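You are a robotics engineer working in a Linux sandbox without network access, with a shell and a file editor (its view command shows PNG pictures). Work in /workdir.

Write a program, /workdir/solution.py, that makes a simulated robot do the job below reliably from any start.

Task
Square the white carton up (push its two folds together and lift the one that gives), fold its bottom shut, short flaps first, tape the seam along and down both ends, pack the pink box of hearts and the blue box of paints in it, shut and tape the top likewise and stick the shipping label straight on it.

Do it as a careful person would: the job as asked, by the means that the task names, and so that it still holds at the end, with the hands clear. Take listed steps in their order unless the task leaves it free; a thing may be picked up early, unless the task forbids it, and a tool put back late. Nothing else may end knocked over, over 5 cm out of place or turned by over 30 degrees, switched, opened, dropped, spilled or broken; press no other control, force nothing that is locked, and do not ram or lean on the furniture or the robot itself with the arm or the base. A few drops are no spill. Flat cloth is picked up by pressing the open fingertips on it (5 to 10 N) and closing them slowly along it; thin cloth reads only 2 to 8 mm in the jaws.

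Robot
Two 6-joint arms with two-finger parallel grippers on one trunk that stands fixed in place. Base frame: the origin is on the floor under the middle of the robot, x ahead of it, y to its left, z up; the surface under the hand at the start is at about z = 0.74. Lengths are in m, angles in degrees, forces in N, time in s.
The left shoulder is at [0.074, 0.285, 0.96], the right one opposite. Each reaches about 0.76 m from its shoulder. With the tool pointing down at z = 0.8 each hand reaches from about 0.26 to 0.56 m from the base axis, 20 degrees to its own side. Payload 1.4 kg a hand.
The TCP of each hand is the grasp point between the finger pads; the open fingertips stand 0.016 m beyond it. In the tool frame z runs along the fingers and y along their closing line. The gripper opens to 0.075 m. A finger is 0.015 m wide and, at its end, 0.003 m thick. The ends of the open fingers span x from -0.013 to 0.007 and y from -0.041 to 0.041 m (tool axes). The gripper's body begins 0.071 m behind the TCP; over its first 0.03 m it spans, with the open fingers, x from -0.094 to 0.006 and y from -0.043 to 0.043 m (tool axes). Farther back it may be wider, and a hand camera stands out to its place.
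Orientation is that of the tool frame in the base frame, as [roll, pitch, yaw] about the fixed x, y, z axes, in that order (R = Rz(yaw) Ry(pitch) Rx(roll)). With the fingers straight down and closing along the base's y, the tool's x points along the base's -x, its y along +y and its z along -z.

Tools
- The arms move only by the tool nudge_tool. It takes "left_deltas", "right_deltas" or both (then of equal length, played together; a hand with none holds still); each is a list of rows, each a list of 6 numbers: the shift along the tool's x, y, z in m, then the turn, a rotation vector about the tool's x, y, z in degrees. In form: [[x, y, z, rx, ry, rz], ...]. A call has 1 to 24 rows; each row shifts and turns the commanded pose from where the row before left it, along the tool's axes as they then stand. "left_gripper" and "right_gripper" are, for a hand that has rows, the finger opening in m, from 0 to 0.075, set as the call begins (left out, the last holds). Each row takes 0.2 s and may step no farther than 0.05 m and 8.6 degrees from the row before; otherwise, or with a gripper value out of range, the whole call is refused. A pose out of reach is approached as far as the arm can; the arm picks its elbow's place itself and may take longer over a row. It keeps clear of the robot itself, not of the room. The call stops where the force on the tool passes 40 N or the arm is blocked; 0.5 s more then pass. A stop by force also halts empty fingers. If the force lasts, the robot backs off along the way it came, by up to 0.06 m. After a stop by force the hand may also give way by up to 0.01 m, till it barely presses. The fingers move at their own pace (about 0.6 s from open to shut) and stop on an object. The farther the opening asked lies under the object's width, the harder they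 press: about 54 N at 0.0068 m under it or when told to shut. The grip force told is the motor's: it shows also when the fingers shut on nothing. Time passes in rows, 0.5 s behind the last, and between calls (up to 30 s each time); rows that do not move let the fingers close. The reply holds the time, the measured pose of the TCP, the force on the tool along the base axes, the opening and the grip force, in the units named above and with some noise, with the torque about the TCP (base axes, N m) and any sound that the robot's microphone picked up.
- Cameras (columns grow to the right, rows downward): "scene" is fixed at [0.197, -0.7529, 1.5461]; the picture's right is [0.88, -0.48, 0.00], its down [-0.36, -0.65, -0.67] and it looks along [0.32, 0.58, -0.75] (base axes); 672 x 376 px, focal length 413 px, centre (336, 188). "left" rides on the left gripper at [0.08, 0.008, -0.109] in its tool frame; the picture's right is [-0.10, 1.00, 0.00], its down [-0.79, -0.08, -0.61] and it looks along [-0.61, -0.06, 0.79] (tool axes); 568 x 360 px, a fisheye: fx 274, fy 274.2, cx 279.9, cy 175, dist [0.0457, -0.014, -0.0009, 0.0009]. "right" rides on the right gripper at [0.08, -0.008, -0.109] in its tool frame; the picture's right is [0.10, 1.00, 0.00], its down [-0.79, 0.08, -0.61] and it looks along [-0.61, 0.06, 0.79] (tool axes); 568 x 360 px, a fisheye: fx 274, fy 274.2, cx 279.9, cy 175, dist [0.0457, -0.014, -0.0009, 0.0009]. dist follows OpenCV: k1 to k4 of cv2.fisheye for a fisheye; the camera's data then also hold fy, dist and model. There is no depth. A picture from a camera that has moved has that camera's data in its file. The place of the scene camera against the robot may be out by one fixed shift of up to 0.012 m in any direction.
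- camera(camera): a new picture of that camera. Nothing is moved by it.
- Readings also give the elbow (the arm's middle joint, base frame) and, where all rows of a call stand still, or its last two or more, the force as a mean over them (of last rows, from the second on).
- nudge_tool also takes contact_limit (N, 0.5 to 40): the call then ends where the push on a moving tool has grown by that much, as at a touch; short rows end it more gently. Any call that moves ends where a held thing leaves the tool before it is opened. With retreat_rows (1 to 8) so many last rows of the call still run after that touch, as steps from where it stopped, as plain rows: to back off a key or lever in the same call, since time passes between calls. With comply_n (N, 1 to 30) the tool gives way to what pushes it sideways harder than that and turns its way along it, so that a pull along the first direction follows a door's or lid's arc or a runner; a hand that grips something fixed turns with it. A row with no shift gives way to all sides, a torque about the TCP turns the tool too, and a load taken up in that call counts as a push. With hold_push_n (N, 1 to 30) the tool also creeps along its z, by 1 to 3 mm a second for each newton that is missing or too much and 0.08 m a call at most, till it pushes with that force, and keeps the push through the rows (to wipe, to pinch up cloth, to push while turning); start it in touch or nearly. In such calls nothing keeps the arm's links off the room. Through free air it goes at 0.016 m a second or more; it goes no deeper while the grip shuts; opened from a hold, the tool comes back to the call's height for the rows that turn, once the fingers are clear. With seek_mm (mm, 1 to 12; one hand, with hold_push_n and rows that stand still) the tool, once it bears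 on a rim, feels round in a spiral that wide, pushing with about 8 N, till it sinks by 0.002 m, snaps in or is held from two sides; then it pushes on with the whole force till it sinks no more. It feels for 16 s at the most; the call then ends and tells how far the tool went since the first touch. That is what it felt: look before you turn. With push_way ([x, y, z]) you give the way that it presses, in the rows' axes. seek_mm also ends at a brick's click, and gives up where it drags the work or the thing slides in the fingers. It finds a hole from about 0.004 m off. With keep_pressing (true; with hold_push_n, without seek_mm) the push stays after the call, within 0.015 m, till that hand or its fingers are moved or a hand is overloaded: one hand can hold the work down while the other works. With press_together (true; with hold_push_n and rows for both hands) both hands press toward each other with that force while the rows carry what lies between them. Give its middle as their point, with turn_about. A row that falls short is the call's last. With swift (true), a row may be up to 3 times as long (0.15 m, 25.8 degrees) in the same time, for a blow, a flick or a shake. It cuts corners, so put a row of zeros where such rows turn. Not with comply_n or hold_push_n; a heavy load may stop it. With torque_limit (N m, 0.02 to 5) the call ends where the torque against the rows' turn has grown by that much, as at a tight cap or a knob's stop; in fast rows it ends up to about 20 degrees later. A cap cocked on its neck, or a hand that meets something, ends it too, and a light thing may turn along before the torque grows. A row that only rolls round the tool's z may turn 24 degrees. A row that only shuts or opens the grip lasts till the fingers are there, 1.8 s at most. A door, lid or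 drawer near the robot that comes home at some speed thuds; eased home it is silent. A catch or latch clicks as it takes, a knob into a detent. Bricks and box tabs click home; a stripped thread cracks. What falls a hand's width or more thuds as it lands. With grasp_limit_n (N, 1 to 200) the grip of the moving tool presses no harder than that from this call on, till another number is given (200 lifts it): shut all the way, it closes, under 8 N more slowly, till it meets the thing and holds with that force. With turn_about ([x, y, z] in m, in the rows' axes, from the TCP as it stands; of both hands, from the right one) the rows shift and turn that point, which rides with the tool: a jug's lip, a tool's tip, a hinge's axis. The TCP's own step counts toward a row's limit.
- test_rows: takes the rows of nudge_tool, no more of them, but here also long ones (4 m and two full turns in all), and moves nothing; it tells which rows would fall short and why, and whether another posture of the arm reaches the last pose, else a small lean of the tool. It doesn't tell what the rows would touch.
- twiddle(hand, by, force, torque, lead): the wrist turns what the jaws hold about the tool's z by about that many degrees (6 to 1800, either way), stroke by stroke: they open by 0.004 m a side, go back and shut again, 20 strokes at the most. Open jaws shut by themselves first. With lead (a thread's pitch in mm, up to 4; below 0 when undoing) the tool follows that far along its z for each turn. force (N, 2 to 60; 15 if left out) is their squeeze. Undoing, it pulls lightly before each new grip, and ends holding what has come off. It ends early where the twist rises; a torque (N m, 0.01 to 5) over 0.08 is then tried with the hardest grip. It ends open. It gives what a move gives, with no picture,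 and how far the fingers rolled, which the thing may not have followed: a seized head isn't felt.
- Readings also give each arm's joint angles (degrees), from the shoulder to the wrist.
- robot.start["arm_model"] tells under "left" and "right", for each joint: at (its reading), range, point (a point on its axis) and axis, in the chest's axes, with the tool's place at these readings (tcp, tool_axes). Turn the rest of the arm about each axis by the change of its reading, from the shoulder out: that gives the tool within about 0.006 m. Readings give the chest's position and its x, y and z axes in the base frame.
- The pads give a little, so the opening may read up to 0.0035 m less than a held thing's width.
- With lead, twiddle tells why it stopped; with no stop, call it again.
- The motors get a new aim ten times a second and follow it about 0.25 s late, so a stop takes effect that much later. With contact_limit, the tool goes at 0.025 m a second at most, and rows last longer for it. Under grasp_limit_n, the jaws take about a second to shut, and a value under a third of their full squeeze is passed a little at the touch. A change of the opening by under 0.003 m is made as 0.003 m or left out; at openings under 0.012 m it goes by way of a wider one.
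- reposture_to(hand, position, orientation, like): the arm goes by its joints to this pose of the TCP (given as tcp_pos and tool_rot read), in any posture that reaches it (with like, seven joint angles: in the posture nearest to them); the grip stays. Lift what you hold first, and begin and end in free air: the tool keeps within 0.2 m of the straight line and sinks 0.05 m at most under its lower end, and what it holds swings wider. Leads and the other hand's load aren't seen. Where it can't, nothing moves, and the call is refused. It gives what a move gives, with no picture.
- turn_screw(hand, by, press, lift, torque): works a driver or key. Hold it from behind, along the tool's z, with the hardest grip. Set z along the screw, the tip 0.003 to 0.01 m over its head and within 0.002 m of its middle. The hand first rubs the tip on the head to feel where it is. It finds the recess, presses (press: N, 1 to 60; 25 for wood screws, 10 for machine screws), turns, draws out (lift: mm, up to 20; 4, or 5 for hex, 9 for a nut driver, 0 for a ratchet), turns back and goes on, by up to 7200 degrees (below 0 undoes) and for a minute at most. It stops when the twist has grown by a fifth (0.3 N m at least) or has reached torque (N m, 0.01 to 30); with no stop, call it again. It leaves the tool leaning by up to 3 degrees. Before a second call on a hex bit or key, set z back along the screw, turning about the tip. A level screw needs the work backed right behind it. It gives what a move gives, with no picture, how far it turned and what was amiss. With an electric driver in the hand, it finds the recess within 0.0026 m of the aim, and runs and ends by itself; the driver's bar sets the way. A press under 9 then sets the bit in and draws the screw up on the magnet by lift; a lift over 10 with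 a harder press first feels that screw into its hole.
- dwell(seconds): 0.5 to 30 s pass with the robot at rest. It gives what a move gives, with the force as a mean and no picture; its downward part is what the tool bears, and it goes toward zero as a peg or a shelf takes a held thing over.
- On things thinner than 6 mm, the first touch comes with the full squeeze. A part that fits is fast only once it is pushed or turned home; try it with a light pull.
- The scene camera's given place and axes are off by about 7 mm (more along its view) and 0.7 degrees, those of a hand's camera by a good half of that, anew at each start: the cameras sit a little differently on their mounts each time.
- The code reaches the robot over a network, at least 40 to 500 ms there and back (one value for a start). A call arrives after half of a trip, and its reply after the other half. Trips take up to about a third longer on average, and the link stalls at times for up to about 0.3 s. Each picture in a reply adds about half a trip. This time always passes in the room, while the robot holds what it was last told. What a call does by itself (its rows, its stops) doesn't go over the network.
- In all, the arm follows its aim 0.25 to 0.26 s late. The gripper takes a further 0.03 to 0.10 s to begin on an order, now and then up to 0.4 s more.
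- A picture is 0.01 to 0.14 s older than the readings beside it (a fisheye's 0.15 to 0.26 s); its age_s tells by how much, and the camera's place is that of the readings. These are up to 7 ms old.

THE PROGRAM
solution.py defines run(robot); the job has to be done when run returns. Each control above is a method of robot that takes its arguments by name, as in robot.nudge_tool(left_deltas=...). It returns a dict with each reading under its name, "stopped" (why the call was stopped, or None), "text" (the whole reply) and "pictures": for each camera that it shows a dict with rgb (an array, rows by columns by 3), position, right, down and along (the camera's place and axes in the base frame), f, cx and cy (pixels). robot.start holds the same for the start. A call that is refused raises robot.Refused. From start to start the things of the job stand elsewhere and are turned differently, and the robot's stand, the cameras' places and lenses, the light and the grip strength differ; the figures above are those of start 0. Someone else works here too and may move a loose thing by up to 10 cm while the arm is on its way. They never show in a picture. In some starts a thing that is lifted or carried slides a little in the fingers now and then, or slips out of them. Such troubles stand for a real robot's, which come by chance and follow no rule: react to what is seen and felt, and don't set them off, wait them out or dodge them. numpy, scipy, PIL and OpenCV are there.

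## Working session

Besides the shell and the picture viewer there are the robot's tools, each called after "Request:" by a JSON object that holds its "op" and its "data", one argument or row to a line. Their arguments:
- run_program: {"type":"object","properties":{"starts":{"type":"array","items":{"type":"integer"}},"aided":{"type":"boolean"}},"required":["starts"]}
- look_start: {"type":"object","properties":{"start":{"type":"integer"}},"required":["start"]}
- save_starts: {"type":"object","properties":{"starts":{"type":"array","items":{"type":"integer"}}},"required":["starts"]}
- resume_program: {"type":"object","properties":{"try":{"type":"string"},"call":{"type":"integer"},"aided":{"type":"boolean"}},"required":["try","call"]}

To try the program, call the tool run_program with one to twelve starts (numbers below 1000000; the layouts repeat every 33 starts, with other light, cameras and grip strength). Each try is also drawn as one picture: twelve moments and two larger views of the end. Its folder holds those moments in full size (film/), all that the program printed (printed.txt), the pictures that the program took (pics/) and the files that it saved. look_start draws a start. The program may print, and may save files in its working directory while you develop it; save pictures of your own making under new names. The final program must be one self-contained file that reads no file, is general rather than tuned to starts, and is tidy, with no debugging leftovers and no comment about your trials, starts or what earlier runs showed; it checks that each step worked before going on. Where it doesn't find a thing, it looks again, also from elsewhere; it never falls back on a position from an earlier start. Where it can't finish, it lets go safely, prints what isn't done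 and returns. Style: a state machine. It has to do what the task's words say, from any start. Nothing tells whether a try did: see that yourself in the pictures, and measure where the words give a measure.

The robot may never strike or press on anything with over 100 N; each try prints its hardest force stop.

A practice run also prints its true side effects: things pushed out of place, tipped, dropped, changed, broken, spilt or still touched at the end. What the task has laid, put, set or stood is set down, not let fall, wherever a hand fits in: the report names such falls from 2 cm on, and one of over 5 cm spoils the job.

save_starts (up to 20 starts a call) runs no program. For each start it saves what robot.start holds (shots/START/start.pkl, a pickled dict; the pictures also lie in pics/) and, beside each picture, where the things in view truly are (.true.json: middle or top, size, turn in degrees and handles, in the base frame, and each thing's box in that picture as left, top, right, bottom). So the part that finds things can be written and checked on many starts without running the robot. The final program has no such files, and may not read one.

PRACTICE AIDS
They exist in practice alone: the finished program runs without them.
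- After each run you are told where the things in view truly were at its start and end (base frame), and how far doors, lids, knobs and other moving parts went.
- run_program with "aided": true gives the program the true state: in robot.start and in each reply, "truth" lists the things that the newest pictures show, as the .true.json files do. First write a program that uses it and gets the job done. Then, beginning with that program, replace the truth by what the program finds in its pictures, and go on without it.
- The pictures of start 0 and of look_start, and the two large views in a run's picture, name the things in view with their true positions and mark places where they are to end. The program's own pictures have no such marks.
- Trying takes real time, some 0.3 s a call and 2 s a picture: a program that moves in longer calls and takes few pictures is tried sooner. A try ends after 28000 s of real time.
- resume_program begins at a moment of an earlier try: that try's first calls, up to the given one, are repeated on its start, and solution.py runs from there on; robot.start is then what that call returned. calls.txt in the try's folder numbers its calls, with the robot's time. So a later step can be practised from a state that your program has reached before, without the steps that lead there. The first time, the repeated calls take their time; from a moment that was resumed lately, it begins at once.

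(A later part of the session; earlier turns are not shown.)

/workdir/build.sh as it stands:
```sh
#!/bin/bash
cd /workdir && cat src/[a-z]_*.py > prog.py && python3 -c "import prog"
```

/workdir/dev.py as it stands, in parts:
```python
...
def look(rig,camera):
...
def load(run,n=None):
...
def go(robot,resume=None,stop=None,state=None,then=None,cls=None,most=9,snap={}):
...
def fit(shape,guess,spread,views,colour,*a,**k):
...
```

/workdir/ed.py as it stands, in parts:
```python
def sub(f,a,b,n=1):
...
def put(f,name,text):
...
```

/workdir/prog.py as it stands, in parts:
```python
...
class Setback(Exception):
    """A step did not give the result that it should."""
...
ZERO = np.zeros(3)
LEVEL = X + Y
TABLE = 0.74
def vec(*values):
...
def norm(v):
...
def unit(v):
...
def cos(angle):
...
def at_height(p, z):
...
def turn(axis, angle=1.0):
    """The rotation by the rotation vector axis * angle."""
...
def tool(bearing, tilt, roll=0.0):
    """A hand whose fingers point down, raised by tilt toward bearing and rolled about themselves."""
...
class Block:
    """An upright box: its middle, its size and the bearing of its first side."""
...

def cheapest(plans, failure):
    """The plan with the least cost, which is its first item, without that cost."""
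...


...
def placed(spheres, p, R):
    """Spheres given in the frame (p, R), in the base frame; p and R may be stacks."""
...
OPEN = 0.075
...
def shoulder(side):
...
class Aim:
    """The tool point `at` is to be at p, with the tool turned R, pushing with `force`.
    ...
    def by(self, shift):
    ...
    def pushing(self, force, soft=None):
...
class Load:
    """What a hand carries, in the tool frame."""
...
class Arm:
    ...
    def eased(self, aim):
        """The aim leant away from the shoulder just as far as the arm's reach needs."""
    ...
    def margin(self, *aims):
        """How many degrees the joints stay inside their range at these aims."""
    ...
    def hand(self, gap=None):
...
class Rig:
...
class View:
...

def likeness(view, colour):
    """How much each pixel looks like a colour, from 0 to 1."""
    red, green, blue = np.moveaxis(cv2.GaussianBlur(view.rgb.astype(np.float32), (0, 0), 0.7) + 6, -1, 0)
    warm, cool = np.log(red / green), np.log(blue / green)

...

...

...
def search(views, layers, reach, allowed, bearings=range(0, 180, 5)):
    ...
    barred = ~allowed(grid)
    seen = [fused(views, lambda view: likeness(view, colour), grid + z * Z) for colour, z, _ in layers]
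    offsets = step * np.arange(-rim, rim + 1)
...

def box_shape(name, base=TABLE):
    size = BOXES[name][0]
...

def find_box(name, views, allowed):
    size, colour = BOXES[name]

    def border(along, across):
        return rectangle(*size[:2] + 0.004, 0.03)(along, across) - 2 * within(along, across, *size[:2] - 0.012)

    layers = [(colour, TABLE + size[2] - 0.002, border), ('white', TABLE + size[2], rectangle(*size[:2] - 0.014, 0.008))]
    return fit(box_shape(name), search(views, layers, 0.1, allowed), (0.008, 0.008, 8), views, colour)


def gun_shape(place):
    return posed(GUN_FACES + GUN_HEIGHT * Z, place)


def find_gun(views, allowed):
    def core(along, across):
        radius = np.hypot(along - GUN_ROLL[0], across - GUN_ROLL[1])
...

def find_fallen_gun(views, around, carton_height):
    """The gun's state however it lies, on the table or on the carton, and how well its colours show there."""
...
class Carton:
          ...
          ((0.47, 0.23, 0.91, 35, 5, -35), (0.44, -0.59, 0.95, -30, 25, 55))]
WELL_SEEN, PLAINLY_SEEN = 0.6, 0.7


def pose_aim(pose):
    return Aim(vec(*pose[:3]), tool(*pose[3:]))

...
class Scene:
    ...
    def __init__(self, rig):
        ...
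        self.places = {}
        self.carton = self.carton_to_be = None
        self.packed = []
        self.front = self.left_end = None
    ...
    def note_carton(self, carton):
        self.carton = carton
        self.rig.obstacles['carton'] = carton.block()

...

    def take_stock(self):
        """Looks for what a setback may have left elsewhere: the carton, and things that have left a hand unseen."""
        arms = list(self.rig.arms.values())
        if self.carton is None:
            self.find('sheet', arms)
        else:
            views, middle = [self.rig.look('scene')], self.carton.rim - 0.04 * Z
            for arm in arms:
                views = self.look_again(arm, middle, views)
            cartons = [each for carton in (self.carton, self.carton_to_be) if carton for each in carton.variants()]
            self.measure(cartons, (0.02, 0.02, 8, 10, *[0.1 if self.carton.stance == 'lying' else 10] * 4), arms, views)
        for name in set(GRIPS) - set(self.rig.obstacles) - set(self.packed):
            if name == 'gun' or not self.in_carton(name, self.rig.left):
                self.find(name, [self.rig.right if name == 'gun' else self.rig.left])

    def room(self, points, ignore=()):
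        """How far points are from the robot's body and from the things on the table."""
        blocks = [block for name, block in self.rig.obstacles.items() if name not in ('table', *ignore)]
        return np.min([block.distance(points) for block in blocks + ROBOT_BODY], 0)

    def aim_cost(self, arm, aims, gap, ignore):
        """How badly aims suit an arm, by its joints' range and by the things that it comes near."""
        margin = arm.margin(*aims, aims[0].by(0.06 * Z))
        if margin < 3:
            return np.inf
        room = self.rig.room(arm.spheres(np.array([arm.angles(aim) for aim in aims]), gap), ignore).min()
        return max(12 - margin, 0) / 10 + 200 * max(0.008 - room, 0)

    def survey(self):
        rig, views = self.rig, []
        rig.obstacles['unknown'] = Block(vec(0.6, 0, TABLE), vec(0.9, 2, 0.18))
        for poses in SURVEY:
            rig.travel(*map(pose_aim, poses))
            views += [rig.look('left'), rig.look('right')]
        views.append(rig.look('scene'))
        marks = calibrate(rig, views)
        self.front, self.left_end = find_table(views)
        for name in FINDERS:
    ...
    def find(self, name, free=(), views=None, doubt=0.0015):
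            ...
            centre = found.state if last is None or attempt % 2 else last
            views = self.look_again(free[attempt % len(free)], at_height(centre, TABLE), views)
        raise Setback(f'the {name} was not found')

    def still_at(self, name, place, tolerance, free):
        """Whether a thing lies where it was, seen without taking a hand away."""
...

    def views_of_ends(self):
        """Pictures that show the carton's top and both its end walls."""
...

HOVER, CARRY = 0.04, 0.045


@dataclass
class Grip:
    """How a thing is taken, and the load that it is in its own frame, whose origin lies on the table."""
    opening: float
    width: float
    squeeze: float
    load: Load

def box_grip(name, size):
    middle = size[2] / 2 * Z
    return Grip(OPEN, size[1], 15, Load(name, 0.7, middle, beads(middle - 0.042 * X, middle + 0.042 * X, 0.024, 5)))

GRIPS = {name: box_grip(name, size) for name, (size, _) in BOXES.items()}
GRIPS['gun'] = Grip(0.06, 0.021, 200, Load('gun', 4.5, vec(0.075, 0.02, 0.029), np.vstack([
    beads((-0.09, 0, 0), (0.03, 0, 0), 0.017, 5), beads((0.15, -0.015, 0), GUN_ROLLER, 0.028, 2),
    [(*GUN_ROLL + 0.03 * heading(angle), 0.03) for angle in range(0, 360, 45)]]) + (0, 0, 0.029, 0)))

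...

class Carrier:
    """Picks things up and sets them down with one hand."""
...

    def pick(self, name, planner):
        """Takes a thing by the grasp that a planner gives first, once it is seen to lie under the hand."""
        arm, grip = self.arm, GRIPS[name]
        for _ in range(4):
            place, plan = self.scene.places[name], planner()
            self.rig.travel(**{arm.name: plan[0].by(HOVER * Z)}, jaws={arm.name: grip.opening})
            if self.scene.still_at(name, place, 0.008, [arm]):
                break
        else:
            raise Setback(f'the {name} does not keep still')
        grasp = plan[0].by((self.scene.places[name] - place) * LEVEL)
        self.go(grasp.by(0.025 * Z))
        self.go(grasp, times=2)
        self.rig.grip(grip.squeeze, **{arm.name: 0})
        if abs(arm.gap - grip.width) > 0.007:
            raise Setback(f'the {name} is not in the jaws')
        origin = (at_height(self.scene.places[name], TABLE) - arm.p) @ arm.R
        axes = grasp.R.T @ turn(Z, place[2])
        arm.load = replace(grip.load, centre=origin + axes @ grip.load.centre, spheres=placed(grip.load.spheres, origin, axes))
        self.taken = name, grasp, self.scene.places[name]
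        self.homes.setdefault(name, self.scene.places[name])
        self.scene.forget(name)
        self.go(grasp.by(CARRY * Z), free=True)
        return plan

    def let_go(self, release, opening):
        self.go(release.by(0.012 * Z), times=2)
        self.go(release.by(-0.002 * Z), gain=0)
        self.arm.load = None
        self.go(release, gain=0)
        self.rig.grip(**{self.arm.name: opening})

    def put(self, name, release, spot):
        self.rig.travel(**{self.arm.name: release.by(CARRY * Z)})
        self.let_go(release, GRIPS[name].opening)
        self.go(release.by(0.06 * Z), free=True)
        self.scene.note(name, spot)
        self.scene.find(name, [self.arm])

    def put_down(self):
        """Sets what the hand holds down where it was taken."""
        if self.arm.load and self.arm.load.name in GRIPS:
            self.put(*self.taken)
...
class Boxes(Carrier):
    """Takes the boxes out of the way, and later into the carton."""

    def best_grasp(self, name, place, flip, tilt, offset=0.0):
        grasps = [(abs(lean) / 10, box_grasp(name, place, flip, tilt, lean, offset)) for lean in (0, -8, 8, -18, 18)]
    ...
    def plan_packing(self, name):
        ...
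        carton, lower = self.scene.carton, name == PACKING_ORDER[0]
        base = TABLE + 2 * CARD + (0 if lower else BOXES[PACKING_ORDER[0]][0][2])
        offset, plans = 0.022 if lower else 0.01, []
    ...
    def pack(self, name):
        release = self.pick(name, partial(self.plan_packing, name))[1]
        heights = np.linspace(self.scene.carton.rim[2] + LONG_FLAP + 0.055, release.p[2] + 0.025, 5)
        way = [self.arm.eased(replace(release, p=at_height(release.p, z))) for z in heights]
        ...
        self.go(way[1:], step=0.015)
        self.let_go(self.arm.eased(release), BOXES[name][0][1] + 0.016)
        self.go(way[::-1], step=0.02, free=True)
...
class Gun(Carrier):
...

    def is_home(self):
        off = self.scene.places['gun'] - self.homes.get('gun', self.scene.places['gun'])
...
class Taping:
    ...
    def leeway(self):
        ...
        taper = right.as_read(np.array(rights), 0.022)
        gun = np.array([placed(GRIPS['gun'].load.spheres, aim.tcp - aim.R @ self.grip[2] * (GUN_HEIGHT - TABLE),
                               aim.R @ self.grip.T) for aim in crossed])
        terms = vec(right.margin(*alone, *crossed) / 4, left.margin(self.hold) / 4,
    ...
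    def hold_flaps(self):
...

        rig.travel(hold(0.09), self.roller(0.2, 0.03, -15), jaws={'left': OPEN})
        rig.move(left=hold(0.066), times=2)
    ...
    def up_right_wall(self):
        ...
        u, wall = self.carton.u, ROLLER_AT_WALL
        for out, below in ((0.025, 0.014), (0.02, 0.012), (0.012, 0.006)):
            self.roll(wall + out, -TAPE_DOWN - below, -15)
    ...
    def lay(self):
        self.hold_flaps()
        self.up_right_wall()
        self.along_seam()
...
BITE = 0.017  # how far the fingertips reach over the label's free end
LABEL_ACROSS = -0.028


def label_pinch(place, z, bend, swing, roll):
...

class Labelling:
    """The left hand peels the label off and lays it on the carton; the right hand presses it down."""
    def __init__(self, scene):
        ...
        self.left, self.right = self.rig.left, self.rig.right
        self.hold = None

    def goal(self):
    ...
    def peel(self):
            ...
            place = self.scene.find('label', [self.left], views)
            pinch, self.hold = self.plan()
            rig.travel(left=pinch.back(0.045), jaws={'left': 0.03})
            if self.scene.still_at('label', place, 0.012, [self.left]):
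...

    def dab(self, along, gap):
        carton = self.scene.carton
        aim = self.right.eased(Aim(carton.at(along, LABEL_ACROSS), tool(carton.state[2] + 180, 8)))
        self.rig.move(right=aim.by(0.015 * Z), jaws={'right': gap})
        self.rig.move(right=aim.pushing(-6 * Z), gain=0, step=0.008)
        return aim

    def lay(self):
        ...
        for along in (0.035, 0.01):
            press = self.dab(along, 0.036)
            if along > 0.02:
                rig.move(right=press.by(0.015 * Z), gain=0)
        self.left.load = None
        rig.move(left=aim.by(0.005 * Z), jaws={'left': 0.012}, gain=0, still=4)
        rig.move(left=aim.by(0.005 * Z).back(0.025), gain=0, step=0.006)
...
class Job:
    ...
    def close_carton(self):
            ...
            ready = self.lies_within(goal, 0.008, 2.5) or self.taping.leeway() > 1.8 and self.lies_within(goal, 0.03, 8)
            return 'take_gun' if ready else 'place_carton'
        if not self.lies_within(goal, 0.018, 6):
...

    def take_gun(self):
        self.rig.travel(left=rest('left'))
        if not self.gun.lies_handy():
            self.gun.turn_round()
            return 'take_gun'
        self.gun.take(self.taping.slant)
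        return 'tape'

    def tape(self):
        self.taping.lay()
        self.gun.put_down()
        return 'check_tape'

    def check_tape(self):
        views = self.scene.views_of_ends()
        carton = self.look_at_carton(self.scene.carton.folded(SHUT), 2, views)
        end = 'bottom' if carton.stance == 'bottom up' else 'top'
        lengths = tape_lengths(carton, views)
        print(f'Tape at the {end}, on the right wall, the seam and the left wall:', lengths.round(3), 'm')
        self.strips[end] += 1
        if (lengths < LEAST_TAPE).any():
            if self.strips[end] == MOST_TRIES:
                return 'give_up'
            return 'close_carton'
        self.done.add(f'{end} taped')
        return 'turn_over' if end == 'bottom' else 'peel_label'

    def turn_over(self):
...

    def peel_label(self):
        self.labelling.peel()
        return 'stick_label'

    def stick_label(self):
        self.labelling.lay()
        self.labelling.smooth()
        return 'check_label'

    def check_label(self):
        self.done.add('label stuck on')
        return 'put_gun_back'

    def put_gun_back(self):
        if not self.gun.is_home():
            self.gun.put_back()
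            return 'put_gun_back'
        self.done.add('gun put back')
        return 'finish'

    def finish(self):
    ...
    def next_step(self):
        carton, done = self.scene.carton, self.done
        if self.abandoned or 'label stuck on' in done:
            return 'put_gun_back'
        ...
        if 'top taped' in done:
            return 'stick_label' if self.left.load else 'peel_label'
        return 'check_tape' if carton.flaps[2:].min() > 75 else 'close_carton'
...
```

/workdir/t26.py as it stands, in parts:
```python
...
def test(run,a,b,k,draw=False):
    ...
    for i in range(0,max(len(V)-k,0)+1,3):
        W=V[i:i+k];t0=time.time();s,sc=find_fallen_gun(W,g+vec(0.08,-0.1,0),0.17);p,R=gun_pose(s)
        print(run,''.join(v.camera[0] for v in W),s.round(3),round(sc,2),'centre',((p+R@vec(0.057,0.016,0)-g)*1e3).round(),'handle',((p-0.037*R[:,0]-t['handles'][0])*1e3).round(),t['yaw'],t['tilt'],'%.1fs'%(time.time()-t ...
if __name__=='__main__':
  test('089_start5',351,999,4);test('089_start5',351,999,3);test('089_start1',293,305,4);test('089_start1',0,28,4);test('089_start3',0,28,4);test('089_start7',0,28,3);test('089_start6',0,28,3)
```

```bash
cd /workdir && cat > e2.py <<'E'
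from ed import *
sub('a','''def cheapest(plans''','''def bounding(points, bearing):
    local = points.reshape(-1, 3) @ turn(Z, bearing)
    return Block(turn(Z, bearing) @ (local.min(0) + local.max(0)) / 2, np.ptp(local, axis=0), bearing)


def cheapest(plans''')
put('f','block','')
sub('g',"carton.block()","bounding(carton.shape(carton.state), carton.state[2])")
put('e','box_shape','''def box_shape(size):
    return lambda place: posed(box_faces((*-size[:2] / 2, TABLE), (*size[:2] / 2, TABLE + size[2])), place)
''')
put('e','find_box','''def find_box(name, views, allowed):
    """A box with its white label up; one that has fallen may show a plain face instead."""
    size, colour = BOXES[name]

    def border(along, across):
        return rectangle(*size[:2] + 0.004, 0.03)(along, across) - 2 * within(along, across, *size[:2] - 0.012)

    def found(size, layers):
        return fit(box_shape(size), search(views, layers, 0.1, allowed), (0.008, 0.008, 8), views, colour)

    fits = [found(size, [(colour, TABLE + size[2] - 0.002, border),
                         ('white', TABLE + size[2], rectangle(*size[:2] - 0.014, 0.008))])]
    if fits[0].support < WELL_SEEN:
        fits += [found(each, [(colour, TABLE + each[2], rectangle(*each[:2], 0.03))]) for each in (size, size[[0, 2, 1]])]
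    return max(fits, key=lambda each: each.support)
''')
sub('g',"WELL_SEEN, PLAINLY_SEEN = 0.6, 0.7\n","")
sub('d',"\n\n\ndef likeness","\nWELL_SEEN, PLAINLY_SEEN = 0.6, 0.7\n\n\ndef likeness")
sub('g',"        self.carton = self.carton_to_be = None\n        self.packed","        self.carton = self.carton_to_be = self.fallen_gun = None\n        self.packed")
put('g','take_stock','''    def take_stock(self):
        """Looks for what a setback may have left elsewhere: things that have left a hand unseen, and the carton."""
        arms = list(self.rig.arms.values())
        if 'gun' not in self.rig.obstacles:
            self.find_fallen_gun()
        if self.carton is None:
            self.find('sheet', arms)
        else:
            views, middle = [self.rig.look('scene')], self.carton.rim - 0.04 * Z
            for arm in arms:
                views = self.look_again(arm, middle, views)
            cartons = [each for carton in (self.carton, self.carton_to_be) if carton for each in carton.variants()]
            self.measure(cartons, (0.02, 0.02, 8, 10, *[0.1 if self.carton.stance == 'lying' else 10] * 4), arms, views)
        for name in set(BOXES) - set(self.rig.obstacles) - set(self.packed):
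            if not self.in_carton(name, self.rig.left):
                self.find(name, [self.rig.left])

    def find_fallen_gun(self):
        """Finds the gun however it lies. Unless that is flat on the table, its pose is kept for setting it right."""
        rig, middle, views = self.rig, at_height(self.places['gun'], TABLE + 0.04), [self.rig.look('scene')]
        for attempt in range(6):
            views = self.look_again(rig.left if attempt % 2 and middle[1] > -0.3 else rig.right, middle, views)
            state, support = fit_fallen_gun(views, middle, self.carton.rim[2] - TABLE)
            p, R = gun_pose(state)
            if support > WELL_SEEN:
                middle = p + 0.04 * R[:, 0]
                if attempt > 1:
                    break
        else:
            raise Setback('the gun was not found')
        self.places['gun'] = state[[0, 1, 3]]
        self.fallen_gun = None if R[2, 2] > cos(12) and state[2] < 0.012 else (p, R)
        if self.fallen_gun:
            rig.obstacles['gun'] = bounding(p + GUN_HULL @ R.T, state[3])
        else:
            self.find('gun', [rig.right], views)
''')
sub('e',"def find_fallen_gun","def fit_fallen_gun")
sub('g','''            views = self.look_again(free[attempt % len(free)], at_height(centre, TABLE), views)
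''','''            views = self.look_again(free[attempt % len(free)], at_height(centre, TABLE), views)
        if name in GRIPS:
            self.forget(name)
''')
sub('g',"lambda view: likeness(view, colour)","lambda view: likeness(view, colour)") if 0 else None
put('g','views_of_ends','''    def views_of_ends(self, views):
        """More pictures that show the carton's top and both its end walls."""
        views = views + [self.rig.look('scene')]
        for arm in self.rig.arms.values():
            outward = -arm.side * self.carton.u
            points = self.carton.strip(HALF_LENGTH * outward, HALF_LENGTH * outward - 0.07 * Z)
            for _ in range(3):
                views = self.look_again(arm, points.mean((0, 1)), views, unit(-outward - 0.7 * Z))
                if views[-1].shows(points).mean() > 0.97:
                    break
        return views
''')
# carrying
sub('h','''    """How a thing is taken, and the load that it is in its own frame, whose origin lies on the table."""
    opening: float
    width: float
    squeeze: float
''','''    """How a thing is taken, and the load that it is in its own frame, whose origin lies at a height."""
    opening: float
    widths: np.ndarray
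    squeeze: float
    height: float
''')
sub('h',"Grip(OPEN, size[1], 15, Load(","Grip(OPEN, size[1:], 15, TABLE, Load(")
sub('h',"Grip(0.06, 0.021, 200, Load(\'gun\', 4.5, vec(0.075, 0.02, 0.029)","Grip(0.06, vec(0.021, 0.03), 200, GUN_HEIGHT, Load(\'gun\', 4.5, vec(0.075, 0.02, 0)")
sub('h',"]]) + (0, 0, 0.029, 0)))","]])))")
sub('j','''placed(GRIPS['gun'].load.spheres, aim.tcp - aim.R @ self.grip[2] * (GUN_HEIGHT - TABLE),
                               aim.R @ self.grip.T) for aim in crossed])''','''placed(GRIPS['gun'].load.spheres, aim.tcp, aim.R @ self.grip.T) for aim in crossed])''')
sub('h','''class Carrier:''','''def raised(aim, distance):
    """The aim moved as nearly upward as it can be without the jaws brushing what lies between them."""
    return aim.by(distance * unit(Z - aim.R[2, 1] * aim.R[:, 1]))


class Carrier:''')
put('h','pick','''    def pick(self, name, planner):
        """Takes a thing by the grasp that a planner gives first, once it is seen to lie under the hand."""
        for _ in range(4):
            place, plan = self.scene.places[name], planner()
            self.hover(name, plan[0])
            if self.scene.still_at(name, place, 0.008, [self.arm]):
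                break
        else:
            raise Setback(f'the {name} does not keep still')
        found = self.scene.places[name]
        grasp = plan[0].by((found - place) * LEVEL)
        self.homes.setdefault(name, found)
        self.taken = name, grasp, found
        self.seize(name, grasp, at_height(found, GRIPS[name].height), turn(Z, place[2]))
        return plan

    def hover(self, name, grasp):
        self.rig.travel(**{self.arm.name: raised(grasp, HOVER)}, jaws={self.arm.name: GRIPS[name].opening})

    def seize(self, name, grasp, origin, axes):
        """Lifts a thing whose own frame lies at an origin, with these axes."""
        arm, grip = self.arm, GRIPS[name]
        self.go(raised(grasp, 0.025))
        self.go(grasp, times=2)
        self.rig.grip(grip.squeeze, **{arm.name: 0})
        self.scene.forget(name)
        if np.abs(arm.gap - grip.widths).min() > 0.007:
            raise Setback(f'the {name} is not in the jaws')
        origin, axes = (origin - arm.p) @ arm.R, grasp.R.T @ axes
        arm.load = replace(grip.load, centre=origin + axes @ grip.load.centre, spheres=placed(grip.load.spheres, origin, axes))
        self.go(grasp.by(CARRY * Z), free=True)
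''')
put('h','put','''    def put(self, name, release, spot):
        self.rig.travel(**{self.arm.name: release.by(CARRY * Z)})
        self.let_go(release, GRIPS[name].opening)
        self.go(raised(release, 0.06), free=True)
        self.scene.note(name, spot)
        if name == 'gun' and self.scene.fallen_gun:
            self.scene.forget(name)
        else:
            self.scene.find(name, [self.arm])
''')
sub('h','''        """Sets what the hand holds down where it was taken."""''','''        """Sets what the hand holds down where it was taken, or where it can lie better."""''')
sub('h','''    """Takes the boxes out of the way, and later into the carton."""
''','''    """Takes the boxes out of the way, and later into the carton."""
    lower_height = BOXES[PACKING_ORDER[0]][0][2]
''')
sub('h',"(0 if lower else BOXES[PACKING_ORDER[0]][0][2])","(0 if lower else self.lower_height)")
sub('h','''        heights = np.linspace(self.scene.carton.rim[2] + LONG_FLAP''','''        width = self.arm.gap
        if name == PACKING_ORDER[0]:
            self.lower_height = max(BOXES[name][0][1:], key=lambda side: abs(side - width))
        heights = np.linspace(self.scene.carton.rim[2] + LONG_FLAP''')
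sub('h',"BOXES[name][0][1] + 0.016","width + 0.016")
sub('h','''    def is_home(self):''','''    def landings(self, pitch, roll):
        """Poses on the free part of the table in which the gun just touches it, so tilted."""
        for spot in product(np.arange(0.3, 0.6, 0.05), np.arange(-0.6, -0.34, 0.05), range(0, 360, 20)):
            p, R = gun_pose(vec(*spot[:2], 0, spot[2], pitch, roll))
            hull, reach = p + GUN_HULL @ R.T, norm((p - shoulder(-1))[:2])
            if hull[:, 0].min() > self.scene.front + 0.02 and hull[:, 1].min() > -0.72 and \\
                    self.scene.room(hull, ['gun']).min() > 0.035:
                yield 20 * max(reach - 0.46, 0.28 - reach, 0), vec(*spot), p, R

    def plan_righting(self):
        """A grasp on the fallen gun's handle, and a release from which it settles flat, or at least on an edge."""
        (p, R), plans = self.scene.fallen_gun, []
        for side, tilts in RIGHTING.items():
            handle, grasps = -0.03 * X * (side != 0), []
            for flip, tilt in product((0, 180), range(-50, 51, 10)):
                held = turn(X, side) @ tool(flip, tilt)
                grasp = Aim(p + R @ handle, R @ held, ZERO)
                if abs(grasp.R[2, 1]) < 0.75 and grasp.R[2, 2] < -0.4:
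                    grasps.append((self.grasp_cost('gun', grasp) + abs(tilt) / 40 + abs(grasp.R[2, 1]), held, grasp))
            grasps = [each for each in grasps if np.isfinite(each[0])]
            for spot_cost, spot, there, lying in (each for tilt in tilts if grasps for each in self.landings(*tilt)):
                for cost, held, grasp in grasps:
                    release = Aim(there + lying @ handle, lying @ held, ZERO)
                    plans.append((cost + spot_cost + self.scene.aim_cost(self.arm, [release], 0.04, ['gun']),
                                  grasp, release, spot))
        return cheapest(plans, 'the fallen gun is out of reach')

    def set_right(self):
        grasp, *landing = self.plan_righting()
        self.taken = 'gun', *landing
        self.hover('gun', grasp)
        self.seize('gun', grasp, *self.scene.fallen_gun)
        self.put_down()

    def is_home(self):''')
sub('h',"HOVER, CARRY = 0.04, 0.045\n","""HOVER, CARRY = 0.04, 0.045
# By the side from which a fallen gun's handle is taken: the pitch and roll at which a hand can set it down.
RIGHTING = {0: [(0, 0)], 90: [(0, -25)], 270: [(0, 25)], 180: [(-21, -100), (-6, 100)]}
""")
# label
sub('k','''class Labelling:''','''def patch(place, z, size):
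    """A level grid of points, 1 mm apart, along and across a place."""
    along, across = np.meshgrid(*(np.arange(-side / 2, side / 2, 0.001) for side in size[:2]))
    return posed(np.dstack([along, across, np.full_like(along, z)]), place)


def shades(views, points):
    return cv2.GaussianBlur(fused(views, lambda view: np.float32(view.rgb[..., 1]), points)[0], (0, 0), 1.2)


class Labelling:''')
sub('k',"        self.hold = None\n","        self.hold = self.print = None\n        self.laid = False\n")
sub('k','''            pinch, self.hold = self.plan()
''','''            self.print = shades(views, patch(place, TABLE + FEEDER[2], LABEL - 0.008))
            pinch, self.hold = self.plan()
''')
sub('k','''    def dab(self, along, gap):
        carton = self.scene.carton
        aim = self.right.eased(Aim(carton.at(along, LABEL_ACROSS), tool(carton.state[2] + 180, 8)))
        self.rig.move(right=aim.by(0.015 * Z), jaws={'right': gap})
        self.rig.move(right=aim.pushing(-6 * Z), gain=0, step=0.008)
''','''    def views_of(self, points, views):
        """The pictures so far, and more from the right hand until they show all points."""
        for _ in range(3):
            if views and np.any([view.shows(points) for view in views], 0).mean() > 0.9:
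                break
            views = self.scene.look_again(self.right, points.mean((0, 1)), views, -Z)
        return views

    def on_feeder(self):
        points = patch(self.scene.places['label'], TABLE + FEEDER[2], LABEL - 0.02)
        white, weight = fused(self.views_of(points, [self.rig.look('scene')]), partial(likeness, colour='white'), points)
        return (white * weight).sum() > 0.4 * weight.sum()

    def on_carton(self):
        """How far the label's print is turned from the seam and shifted from its goal, or None if it does not show."""
        goal, z, size, matches = self.goal(), self.scene.carton.rim[2], LABEL + 0.05, []
        views = self.views_of(patch(goal, z, LABEL + 0.02), [])
        for angle in range(-30, 31):
            match = cv2.matchTemplate(shades(views, patch(goal + angle * Z, z, size)), self.print, cv2.TM_CCOEFF_NORMED)
            _, score, _, corner = cv2.minMaxLoc(match)
            matches.append((score, angle, 0.001 * norm(corner - vec(*match.shape[::-1]) / 2)))
        return max(matches)[1:] if max(matches)[0] > 0.5 else None

    def dab(self, along):
        carton = self.scene.carton
        aim = self.right.eased(Aim(carton.at(along, LABEL_ACROSS), tool(carton.state[2] + 180, 8)))
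        self.rig.move(right=aim.by(0.012 * Z), jaws={'right': 0.036})
        self.rig.move(right=[aim.pushing(-Z), aim.pushing(-6 * Z)], gain=0, step=0.005)
''')
sub('k',"self.dab(along, 0.036)","self.dab(along)",0)
sub('k',"        self.left.load = None\n","        self.left.load, self.laid = None, True\n")
# job
put('z','take_gun','''    def take_gun(self):
        if not self.gun.lies_handy():
            self.rig.travel(left=rest('left'))
            self.gun.turn_round()
            return 'take_gun'
        self.rig.travel(right=rest('right').by(-0.1 * Y))
        self.taping.hold_flaps()
        self.gun.take(self.taping.slant)
        return 'tape'

    def fetch_gun(self):
        """Lays the gun flat and handy again after a fall."""
        if self.scene.fallen_gun:
            self.gun.set_right()
        else:
            self.gun.turn_round()
        return 'recover'
''')
sub('j',"rig.travel(hold(0.09), self.roller(0.2, 0.03, -15), jaws={'left': OPEN})","rig.travel(left=hold(0.09), jaws={'left': OPEN})")
sub('j','''        self.hold_flaps()
        self.up_right_wall()''','''        self.up_right_wall()''')
sub('j','''        for out, below in ((0.025, 0.014), (0.02, 0.012), (0.012, 0.006)):''','''        self.rig.travel(right=self.roller(wall + 0.055, -0.04, -15))
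        for out, below in ((0.025, 0.014), (0.02, 0.012), (0.012, 0.006)):''')
put('z','check_tape','''    def check_tape(self):
        views = self.scene.views_of_ends([])
        carton = self.look_at_carton(self.scene.carton.folded(SHUT), 2, views)
        end = 'bottom' if carton.stance == 'bottom up' else 'top'
        lengths = tape_lengths(carton, views)
        if (lengths < LEAST_TAPE).any():
            lengths = tape_lengths(carton, self.scene.views_of_ends(views))
        print(f'Tape at the {end}, on the right wall, the seam and the left wall:', lengths.round(3), 'm')
        self.strips[end] += 1
        if (lengths < LEAST_TAPE).any():
            return 'give_up' if self.strips[end] == MOST_TRIES else 'close_carton'
        self.done.add(f'{end} taped')
        return 'turn_over' if end == 'bottom' else 'peel_label'
''')
put('z','peel_label','''    def peel_label(self):
        self.labelling.peel()
        if self.labelling.on_feeder():
            self.left.load = None
            raise Setback('the label has stayed on its feeder')
        return 'lay_label'
''')
put('z','stick_label','''    def lay_label(self):
        self.labelling.lay()
        return 'smooth_label'

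    def smooth_label(self):
        self.labelling.smooth()
        return 'check_label'
''')
put('z','check_label','''    def check_label(self):
        found = self.labelling.on_carton()
        if found is None:
            self.labelling.laid = False
            return 'peel_label' if self.labelling.on_feeder() else 'give_up'
        print('The label is turned by {} degrees and lies {:.3f} m from its goal.'.format(*found))
        if abs(found[0]) > STRAIGHT:
            return 'give_up'
        self.done.add('label stuck on')
        return 'put_gun_back'
''')
sub('k',"LABEL_ACROSS = -0.028\n","LABEL_ACROSS = -0.028\nSTRAIGHT = 8\n")
sub('z','''        if self.abandoned or 'label stuck on' in done:''','''        if self.scene.fallen_gun or not (self.gun.is_home() or self.gun.lies_handy()):
            return 'fetch_gun'
        if self.abandoned or 'label stuck on' in done:''')
sub('z',"return 'stick_label' if self.left.load else 'peel_label'","return 'lay_label' if self.left.load else 'smooth_label' if self.labelling.laid else 'peel_label'")
E
python3 e2.py && ./build.sh && sed -i 's/find_fallen_gun/fit_fallen_gun/' t26.py && cat > t27.py <<'E'
from dev import *
import time
j,s,T=load('089_start5',397);sc=j.scene
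for st in ([0.539,-0.755,0,87,-21,-90],[0.45,-0.5,0,87,-21,-90],[0.4,-0.45,0,20,-6,90],[0.4,-0.45,0,200,0,180],[0.4,-0.5,0,90,47,-90],[0.45,-0.1,0.174,90,0,0],[0.45,-0.1,0.174,90,0,180],[0.42,0.1,0,10,-6,90]):
    sc.fallen_gun=gun_pose(vec(*st));t=time.time()
    try: g,r,spot=j.gun.plan_righting();print(st,g.R[:,2].round(2),r.R[:,2].round(2),r.p.round(2),spot,round(j.right.margin(g)),round(j.right.margin(r)),round(sc.aim_cost(j.right,[r],0.04,['gun']),1),'%.1fs'%(time.time()-t))
    except Setback as e: print(st,e)
# label match
j,s,T=load('089_start1',812);V=views('089_start1');L=j.labelling;pl=j.scene.places['label']
W=[v for v in V if 758<v.n<766 and v.camera=='left'][:2];print([v.n for v in W]);L.print=shades(W,patch(pl,TABLE+FEEDER[2],LABEL-0.008))
pts=patch(L.goal(),j.scene.carton.rim[2],LABEL)
for v in V:
    if v.n>812 and v.shows(pts).mean()>.5: L.views_of=lambda *a:[v];print(v.n,v.camera,v.shows(pts).mean().round(2),L.on_carton())
E
python3 t27.py
```

```text
[0.539, -0.755, 0, 87, -21, -90] the fallen gun is out of reach
[0.45, -0.5, 0, 87, -21, -90] [ 0.01  0.19 -0.98] [ 0.71 -0.57 -0.42] [ 0.42 -0.53  0.8 ] [  0.4   -0.55 220.  ] 23 14 0.0 0.9s
[0.4, -0.45, 0, 20, -6, 90] [ 0.1   0.04 -0.99] [-0.58 -0.69 -0.42] [ 0.28 -0.53  0.78] [  0.3   -0.55 320.  ] 60 29 0.0 1.0s
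[0.4, -0.45, 0, 200, 0, 180] [ 0.6   0.22 -0.77] [-0.38 -0.86 -0.35] [ 0.41 -0.62  0.78] [  0.4  -0.6 120. ] 48 21 0.5 1.5s
[0.4, -0.5, 0, 90, 47, -90] [-0.   -0.73 -0.68] [ 0.58 -0.69 -0.42] [ 0.42 -0.53  0.8 ] [  0.4   -0.55 220.  ] 47 22 0.0 1.5s
[0.45, -0.1, 0.174, 90, 0, 0] [ 0.    0.34 -0.94] [ 0.26  0.22 -0.94] [ 0.3  -0.6   0.77] [ 0.3 -0.6 40. ] 12 45 0.0 1.4s
[0.45, -0.1, 0.174, 90, 0, 180] [ 0.    0.34 -0.94] [ 0.97  0.19 -0.13] [ 0.39 -0.63  0.76] [ 0.4 -0.6 80. ] 22 13 4.9 1.1s
[0.42, 0.1, 0, 10, -6, 90] [ 0.27  0.05 -0.96] [-0.44 -0.8  -0.42] [ 0.28 -0.53  0.78] [  0.3   -0.55 320.  ] 25 26 0.0 0.7s
[762, 764]
830 right 0.93 None
```

```bash
cd /workdir && ls && cat src/k_label.py && cat t27.py
```

```text
__pycache__
a1.txt
a2.txt
body.py
build.sh
cam.py
ctl.py
dev.py
dry.py
dryrun.py
e1.py
e2.py
ed.py
exp.py
fitbox.py
found.pkl
fr.pkl
freeba.py
geo.py
kin.py
lay.py
lg
lib.py
lp
lt
mem.txt
mkposes.py
mkposes2.py
mont.py
offl.py
ov.py
pics
plan.py
poses.pkl
pr
prog.py
reach.py
rs
runs
shots
show.py
sm
solution.py
src
start0
steps.py
t1.py
t10.py
t11.py
t12.py
t13.py
t14.py
t15.py
t16.py
t17.py
t18.py
t19.py
t2.py
t20.py
t21.py
t22.py
t23.py
t24.py
t25.py
t26.py
t27.py
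t3.py
t4.py
t5.py
t6.py
t7.py
t8.py
t9.py
v
x1.py
x2.py


# ---------------------------------------------------------------- the label

BITE = 0.017  # how far the fingertips reach over the label's free end
LABEL_ACROSS = -0.028
STRAIGHT = 8


def label_pinch(place, z, bend, swing, roll):
    """Flat jaws on the label's near end, bent down toward its far end and swung round in their own plane."""
    tip = at_height(place, z) - (LABEL[0] / 2 - BITE + 0.01 * abs(sin(swing))) * heading(place[2])
    return Aim(tip, turn(Z, place[2]) @ turn(Y, bend) @ turn(Z, swing) @ tool(0, 90, roll))


def patch(place, z, size):
    """A level grid of points, 1 mm apart, along and across a place."""
    along, across = np.meshgrid(*(np.arange(-side / 2, side / 2, 0.001) for side in size[:2]))
    return posed(np.dstack([along, across, np.full_like(along, z)]), place)


def shades(views, points):
    return cv2.GaussianBlur(fused(views, lambda view: np.float32(view.rgb[..., 1]), points)[0], (0, 0), 1.2)


class Labelling:
    """The left hand peels the label off and lays it on the carton; the right hand presses it down."""

    def __init__(self, scene):
        self.scene, self.rig = scene, scene.rig
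        self.left, self.right = self.rig.left, self.rig.right
        self.hold = self.print = None
        self.laid = False

    def goal(self):
        carton = self.scene.carton
        return at_height(carton.at(0, LABEL_ACROSS), carton.state[2])

    def cost(self, aim, ignore):
        return self.scene.aim_cost(self.left, [aim, aim.back(0.04)], 0.03, [ignore])

    def plan(self):
        """The pinch on the feeder, and the bend, swing and roll of the jaws on the carton."""
        plans = []
        for swing, roll in product(range(-40, 41, 10), (90, -90)):
            taking = [(self.cost(aim, 'label') + bend / 15, aim) for bend in range(15, 61, 5)
                      for aim in [label_pinch(self.scene.places['label'], TABLE + FEEDER[2], bend, swing, roll)]]
            laying = [(self.cost(label_pinch(self.goal(), self.scene.carton.rim[2], bend, swing, roll), 'carton')
                       + bend / 15, bend) for bend in range(25, 51, 5)]
            (cost, pinch), (more, bend) = min(taking, key=lambda pair: pair[0]), min(laying)
            plans.append((cost + more + abs(swing) / 30, pinch, (bend, swing, roll)))
        return cheapest(plans, 'the label is out of reach')

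    def peel(self):
        rig = self.rig
        rig.travel(right=rest('right'))
        for _ in range(4):
            views = []
            for _ in range(2):
                views = self.scene.look_again(self.left, at_height(self.scene.places['label'], TABLE + FEEDER[2]), views)
            place = self.scene.find('label', [self.left], views)
            self.print = shades(views, patch(place, TABLE + FEEDER[2], LABEL - 0.008))
            pinch, self.hold = self.plan()
            rig.travel(left=pinch.back(0.045), jaws={'left': 0.03})
            if self.scene.still_at('label', place, 0.012, [self.left]):
                break
        else:
            raise Setback('the label does not keep still')
        rig.move(left=pinch.back(0.025), times=2)
        rig.move(left=pinch, times=2, step=0.01)
        rig.grip(left=0)
        self.left.load = Load('label', 0, TIP, beads(TIP, TIP + 0.07 * Z, 0.02, 3))
        way = heading(place[2])
        for up, back in ((0.01, 0.004), (0.025, 0.01), (0.05, 0.02), (0.09, 0.03)):
            rig.move(left=pinch.by(up * Z - back * way), gain=0, step=0.008)

    def views_of(self, points, views):
        """The pictures so far, and more from the right hand until they show all points."""
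        for _ in range(3):
            if views and np.any([view.shows(points) for view in views], 0).mean() > 0.9:
                break
            views = self.scene.look_again(self.right, points.mean((0, 1)), views, -Z)
        return views

    def on_feeder(self):
        points = patch(self.scene.places['label'], TABLE + FEEDER[2], LABEL - 0.02)
        white, weight = fused(self.views_of(points, [self.rig.look('scene')]), partial(likeness, colour='white'), points)
        return (white * weight).sum() > 0.4 * weight.sum()

    def on_carton(self):
        """How far the label's print is turned from the seam and shifted from its goal, or None if it does not show."""
        goal, z, size, matches = self.goal(), self.scene.carton.rim[2], LABEL + 0.05, []
        views = self.views_of(patch(goal, z, LABEL + 0.02), [])
        for angle in range(-30, 31):
            match = cv2.matchTemplate(shades(views, patch(goal + angle * Z, z, size)), self.print, cv2.TM_CCOEFF_NORMED)
            _, score, _, corner = cv2.minMaxLoc(match)
            matches.append((score, angle, 0.001 * norm(corner - vec(*match.shape[::-1]) / 2)))
        return max(matches)[1:] if max(matches)[0] > 0.5 else None

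    def dab(self, along):
        carton = self.scene.carton
        aim = self.right.eased(Aim(carton.at(along, LABEL_ACROSS), tool(carton.state[2] + 180, 8)))
        self.rig.move(right=aim.by(0.012 * Z), jaws={'right': 0.036})
        self.rig.move(right=[aim.pushing(-Z), aim.pushing(-6 * Z)], gain=0, step=0.005)
        return aim

    def lay(self):
        rig, carton = self.rig, self.scene.carton
        aim, u = label_pinch(self.goal(), carton.rim[2] + 0.006, *self.hold), carton.u
        rig.travel(aim.by(0.09 * Z + 0.012 * u), Aim(carton.at(0.09, LABEL_ACROSS, 0.05), tool(carton.state[2] + 180, 15)))
        rig.move(left=aim.by(0.06 * Z + 0.012 * u), times=2)
        for up, ahead in ((0.04, 0.01), (0.02, 0.004), (0, 0)):
            rig.move(left=aim.by(up * Z + ahead * u), step=0.006)
        for along in (0.035, 0.01):
            press = self.dab(along)
            if along > 0.02:
                rig.move(right=press.by(0.015 * Z), gain=0)
        self.left.load, self.laid = None, True
        rig.move(left=aim.by(0.005 * Z), jaws={'left': 0.012}, gain=0, still=4)
        rig.move(left=aim.by(0.005 * Z).back(0.025), gain=0, step=0.006)
        rig.move(left=aim.by(0.02 * Z).back(0.07), gain=0)
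        rig.move(right=press.by(0.015 * Z), gain=0)
        rig.travel(left=rest('left'))

    def smooth(self):
        for along in (-0.005, -0.022, -0.039, 0.022, 0.039):
            self.rig.move(right=self.dab(along).by(0.015 * Z), gain=0)
        self.rig.move(right=self.right.aim.by(0.04 * Z), free=True)
from dev import *
import time
j,s,T=load('089_start5',397);sc=j.scene
for st in ([0.539,-0.755,0,87,-21,-90],[0.45,-0.5,0,87,-21,-90],[0.4,-0.45,0,20,-6,90],[0.4,-0.45,0,200,0,180],[0.4,-0.5,0,90,47,-90],[0.45,-0.1,0.174,90,0,0],[0.45,-0.1,0.174,90,0,180],[0.42,0.1,0,10,-6,90]):
    sc.fallen_gun=gun_pose(vec(*st));t=time.time()
    try: g,r,spot=j.gun.plan_righting();print(st,g.R[:,2].round(2),r.R[:,2].round(2),r.p.round(2),spot,round(j.right.margin(g)),round(j.right.margin(r)),round(sc.aim_cost(j.right,[r],0.04,['gun']),1),'%.1fs'%(time.time()-t))
    except Setback as e: print(st,e)
# label match
j,s,T=load('089_start1',812);V=views('089_start1');L=j.labelling;pl=j.scene.places['label']
W=[v for v in V if 758<v.n<766 and v.camera=='left'][:2];print([v.n for v in W]);L.print=shades(W,patch(pl,TABLE+FEEDER[2],LABEL-0.008))
pts=patch(L.goal(),j.scene.carton.rim[2],LABEL)
for v in V:
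    if v.n>812 and v.shows(pts).mean()>.5: L.views_of=lambda *a:[v];print(v.n,v.camera,v.shows(pts).mean().round(2),L.on_carton())
```

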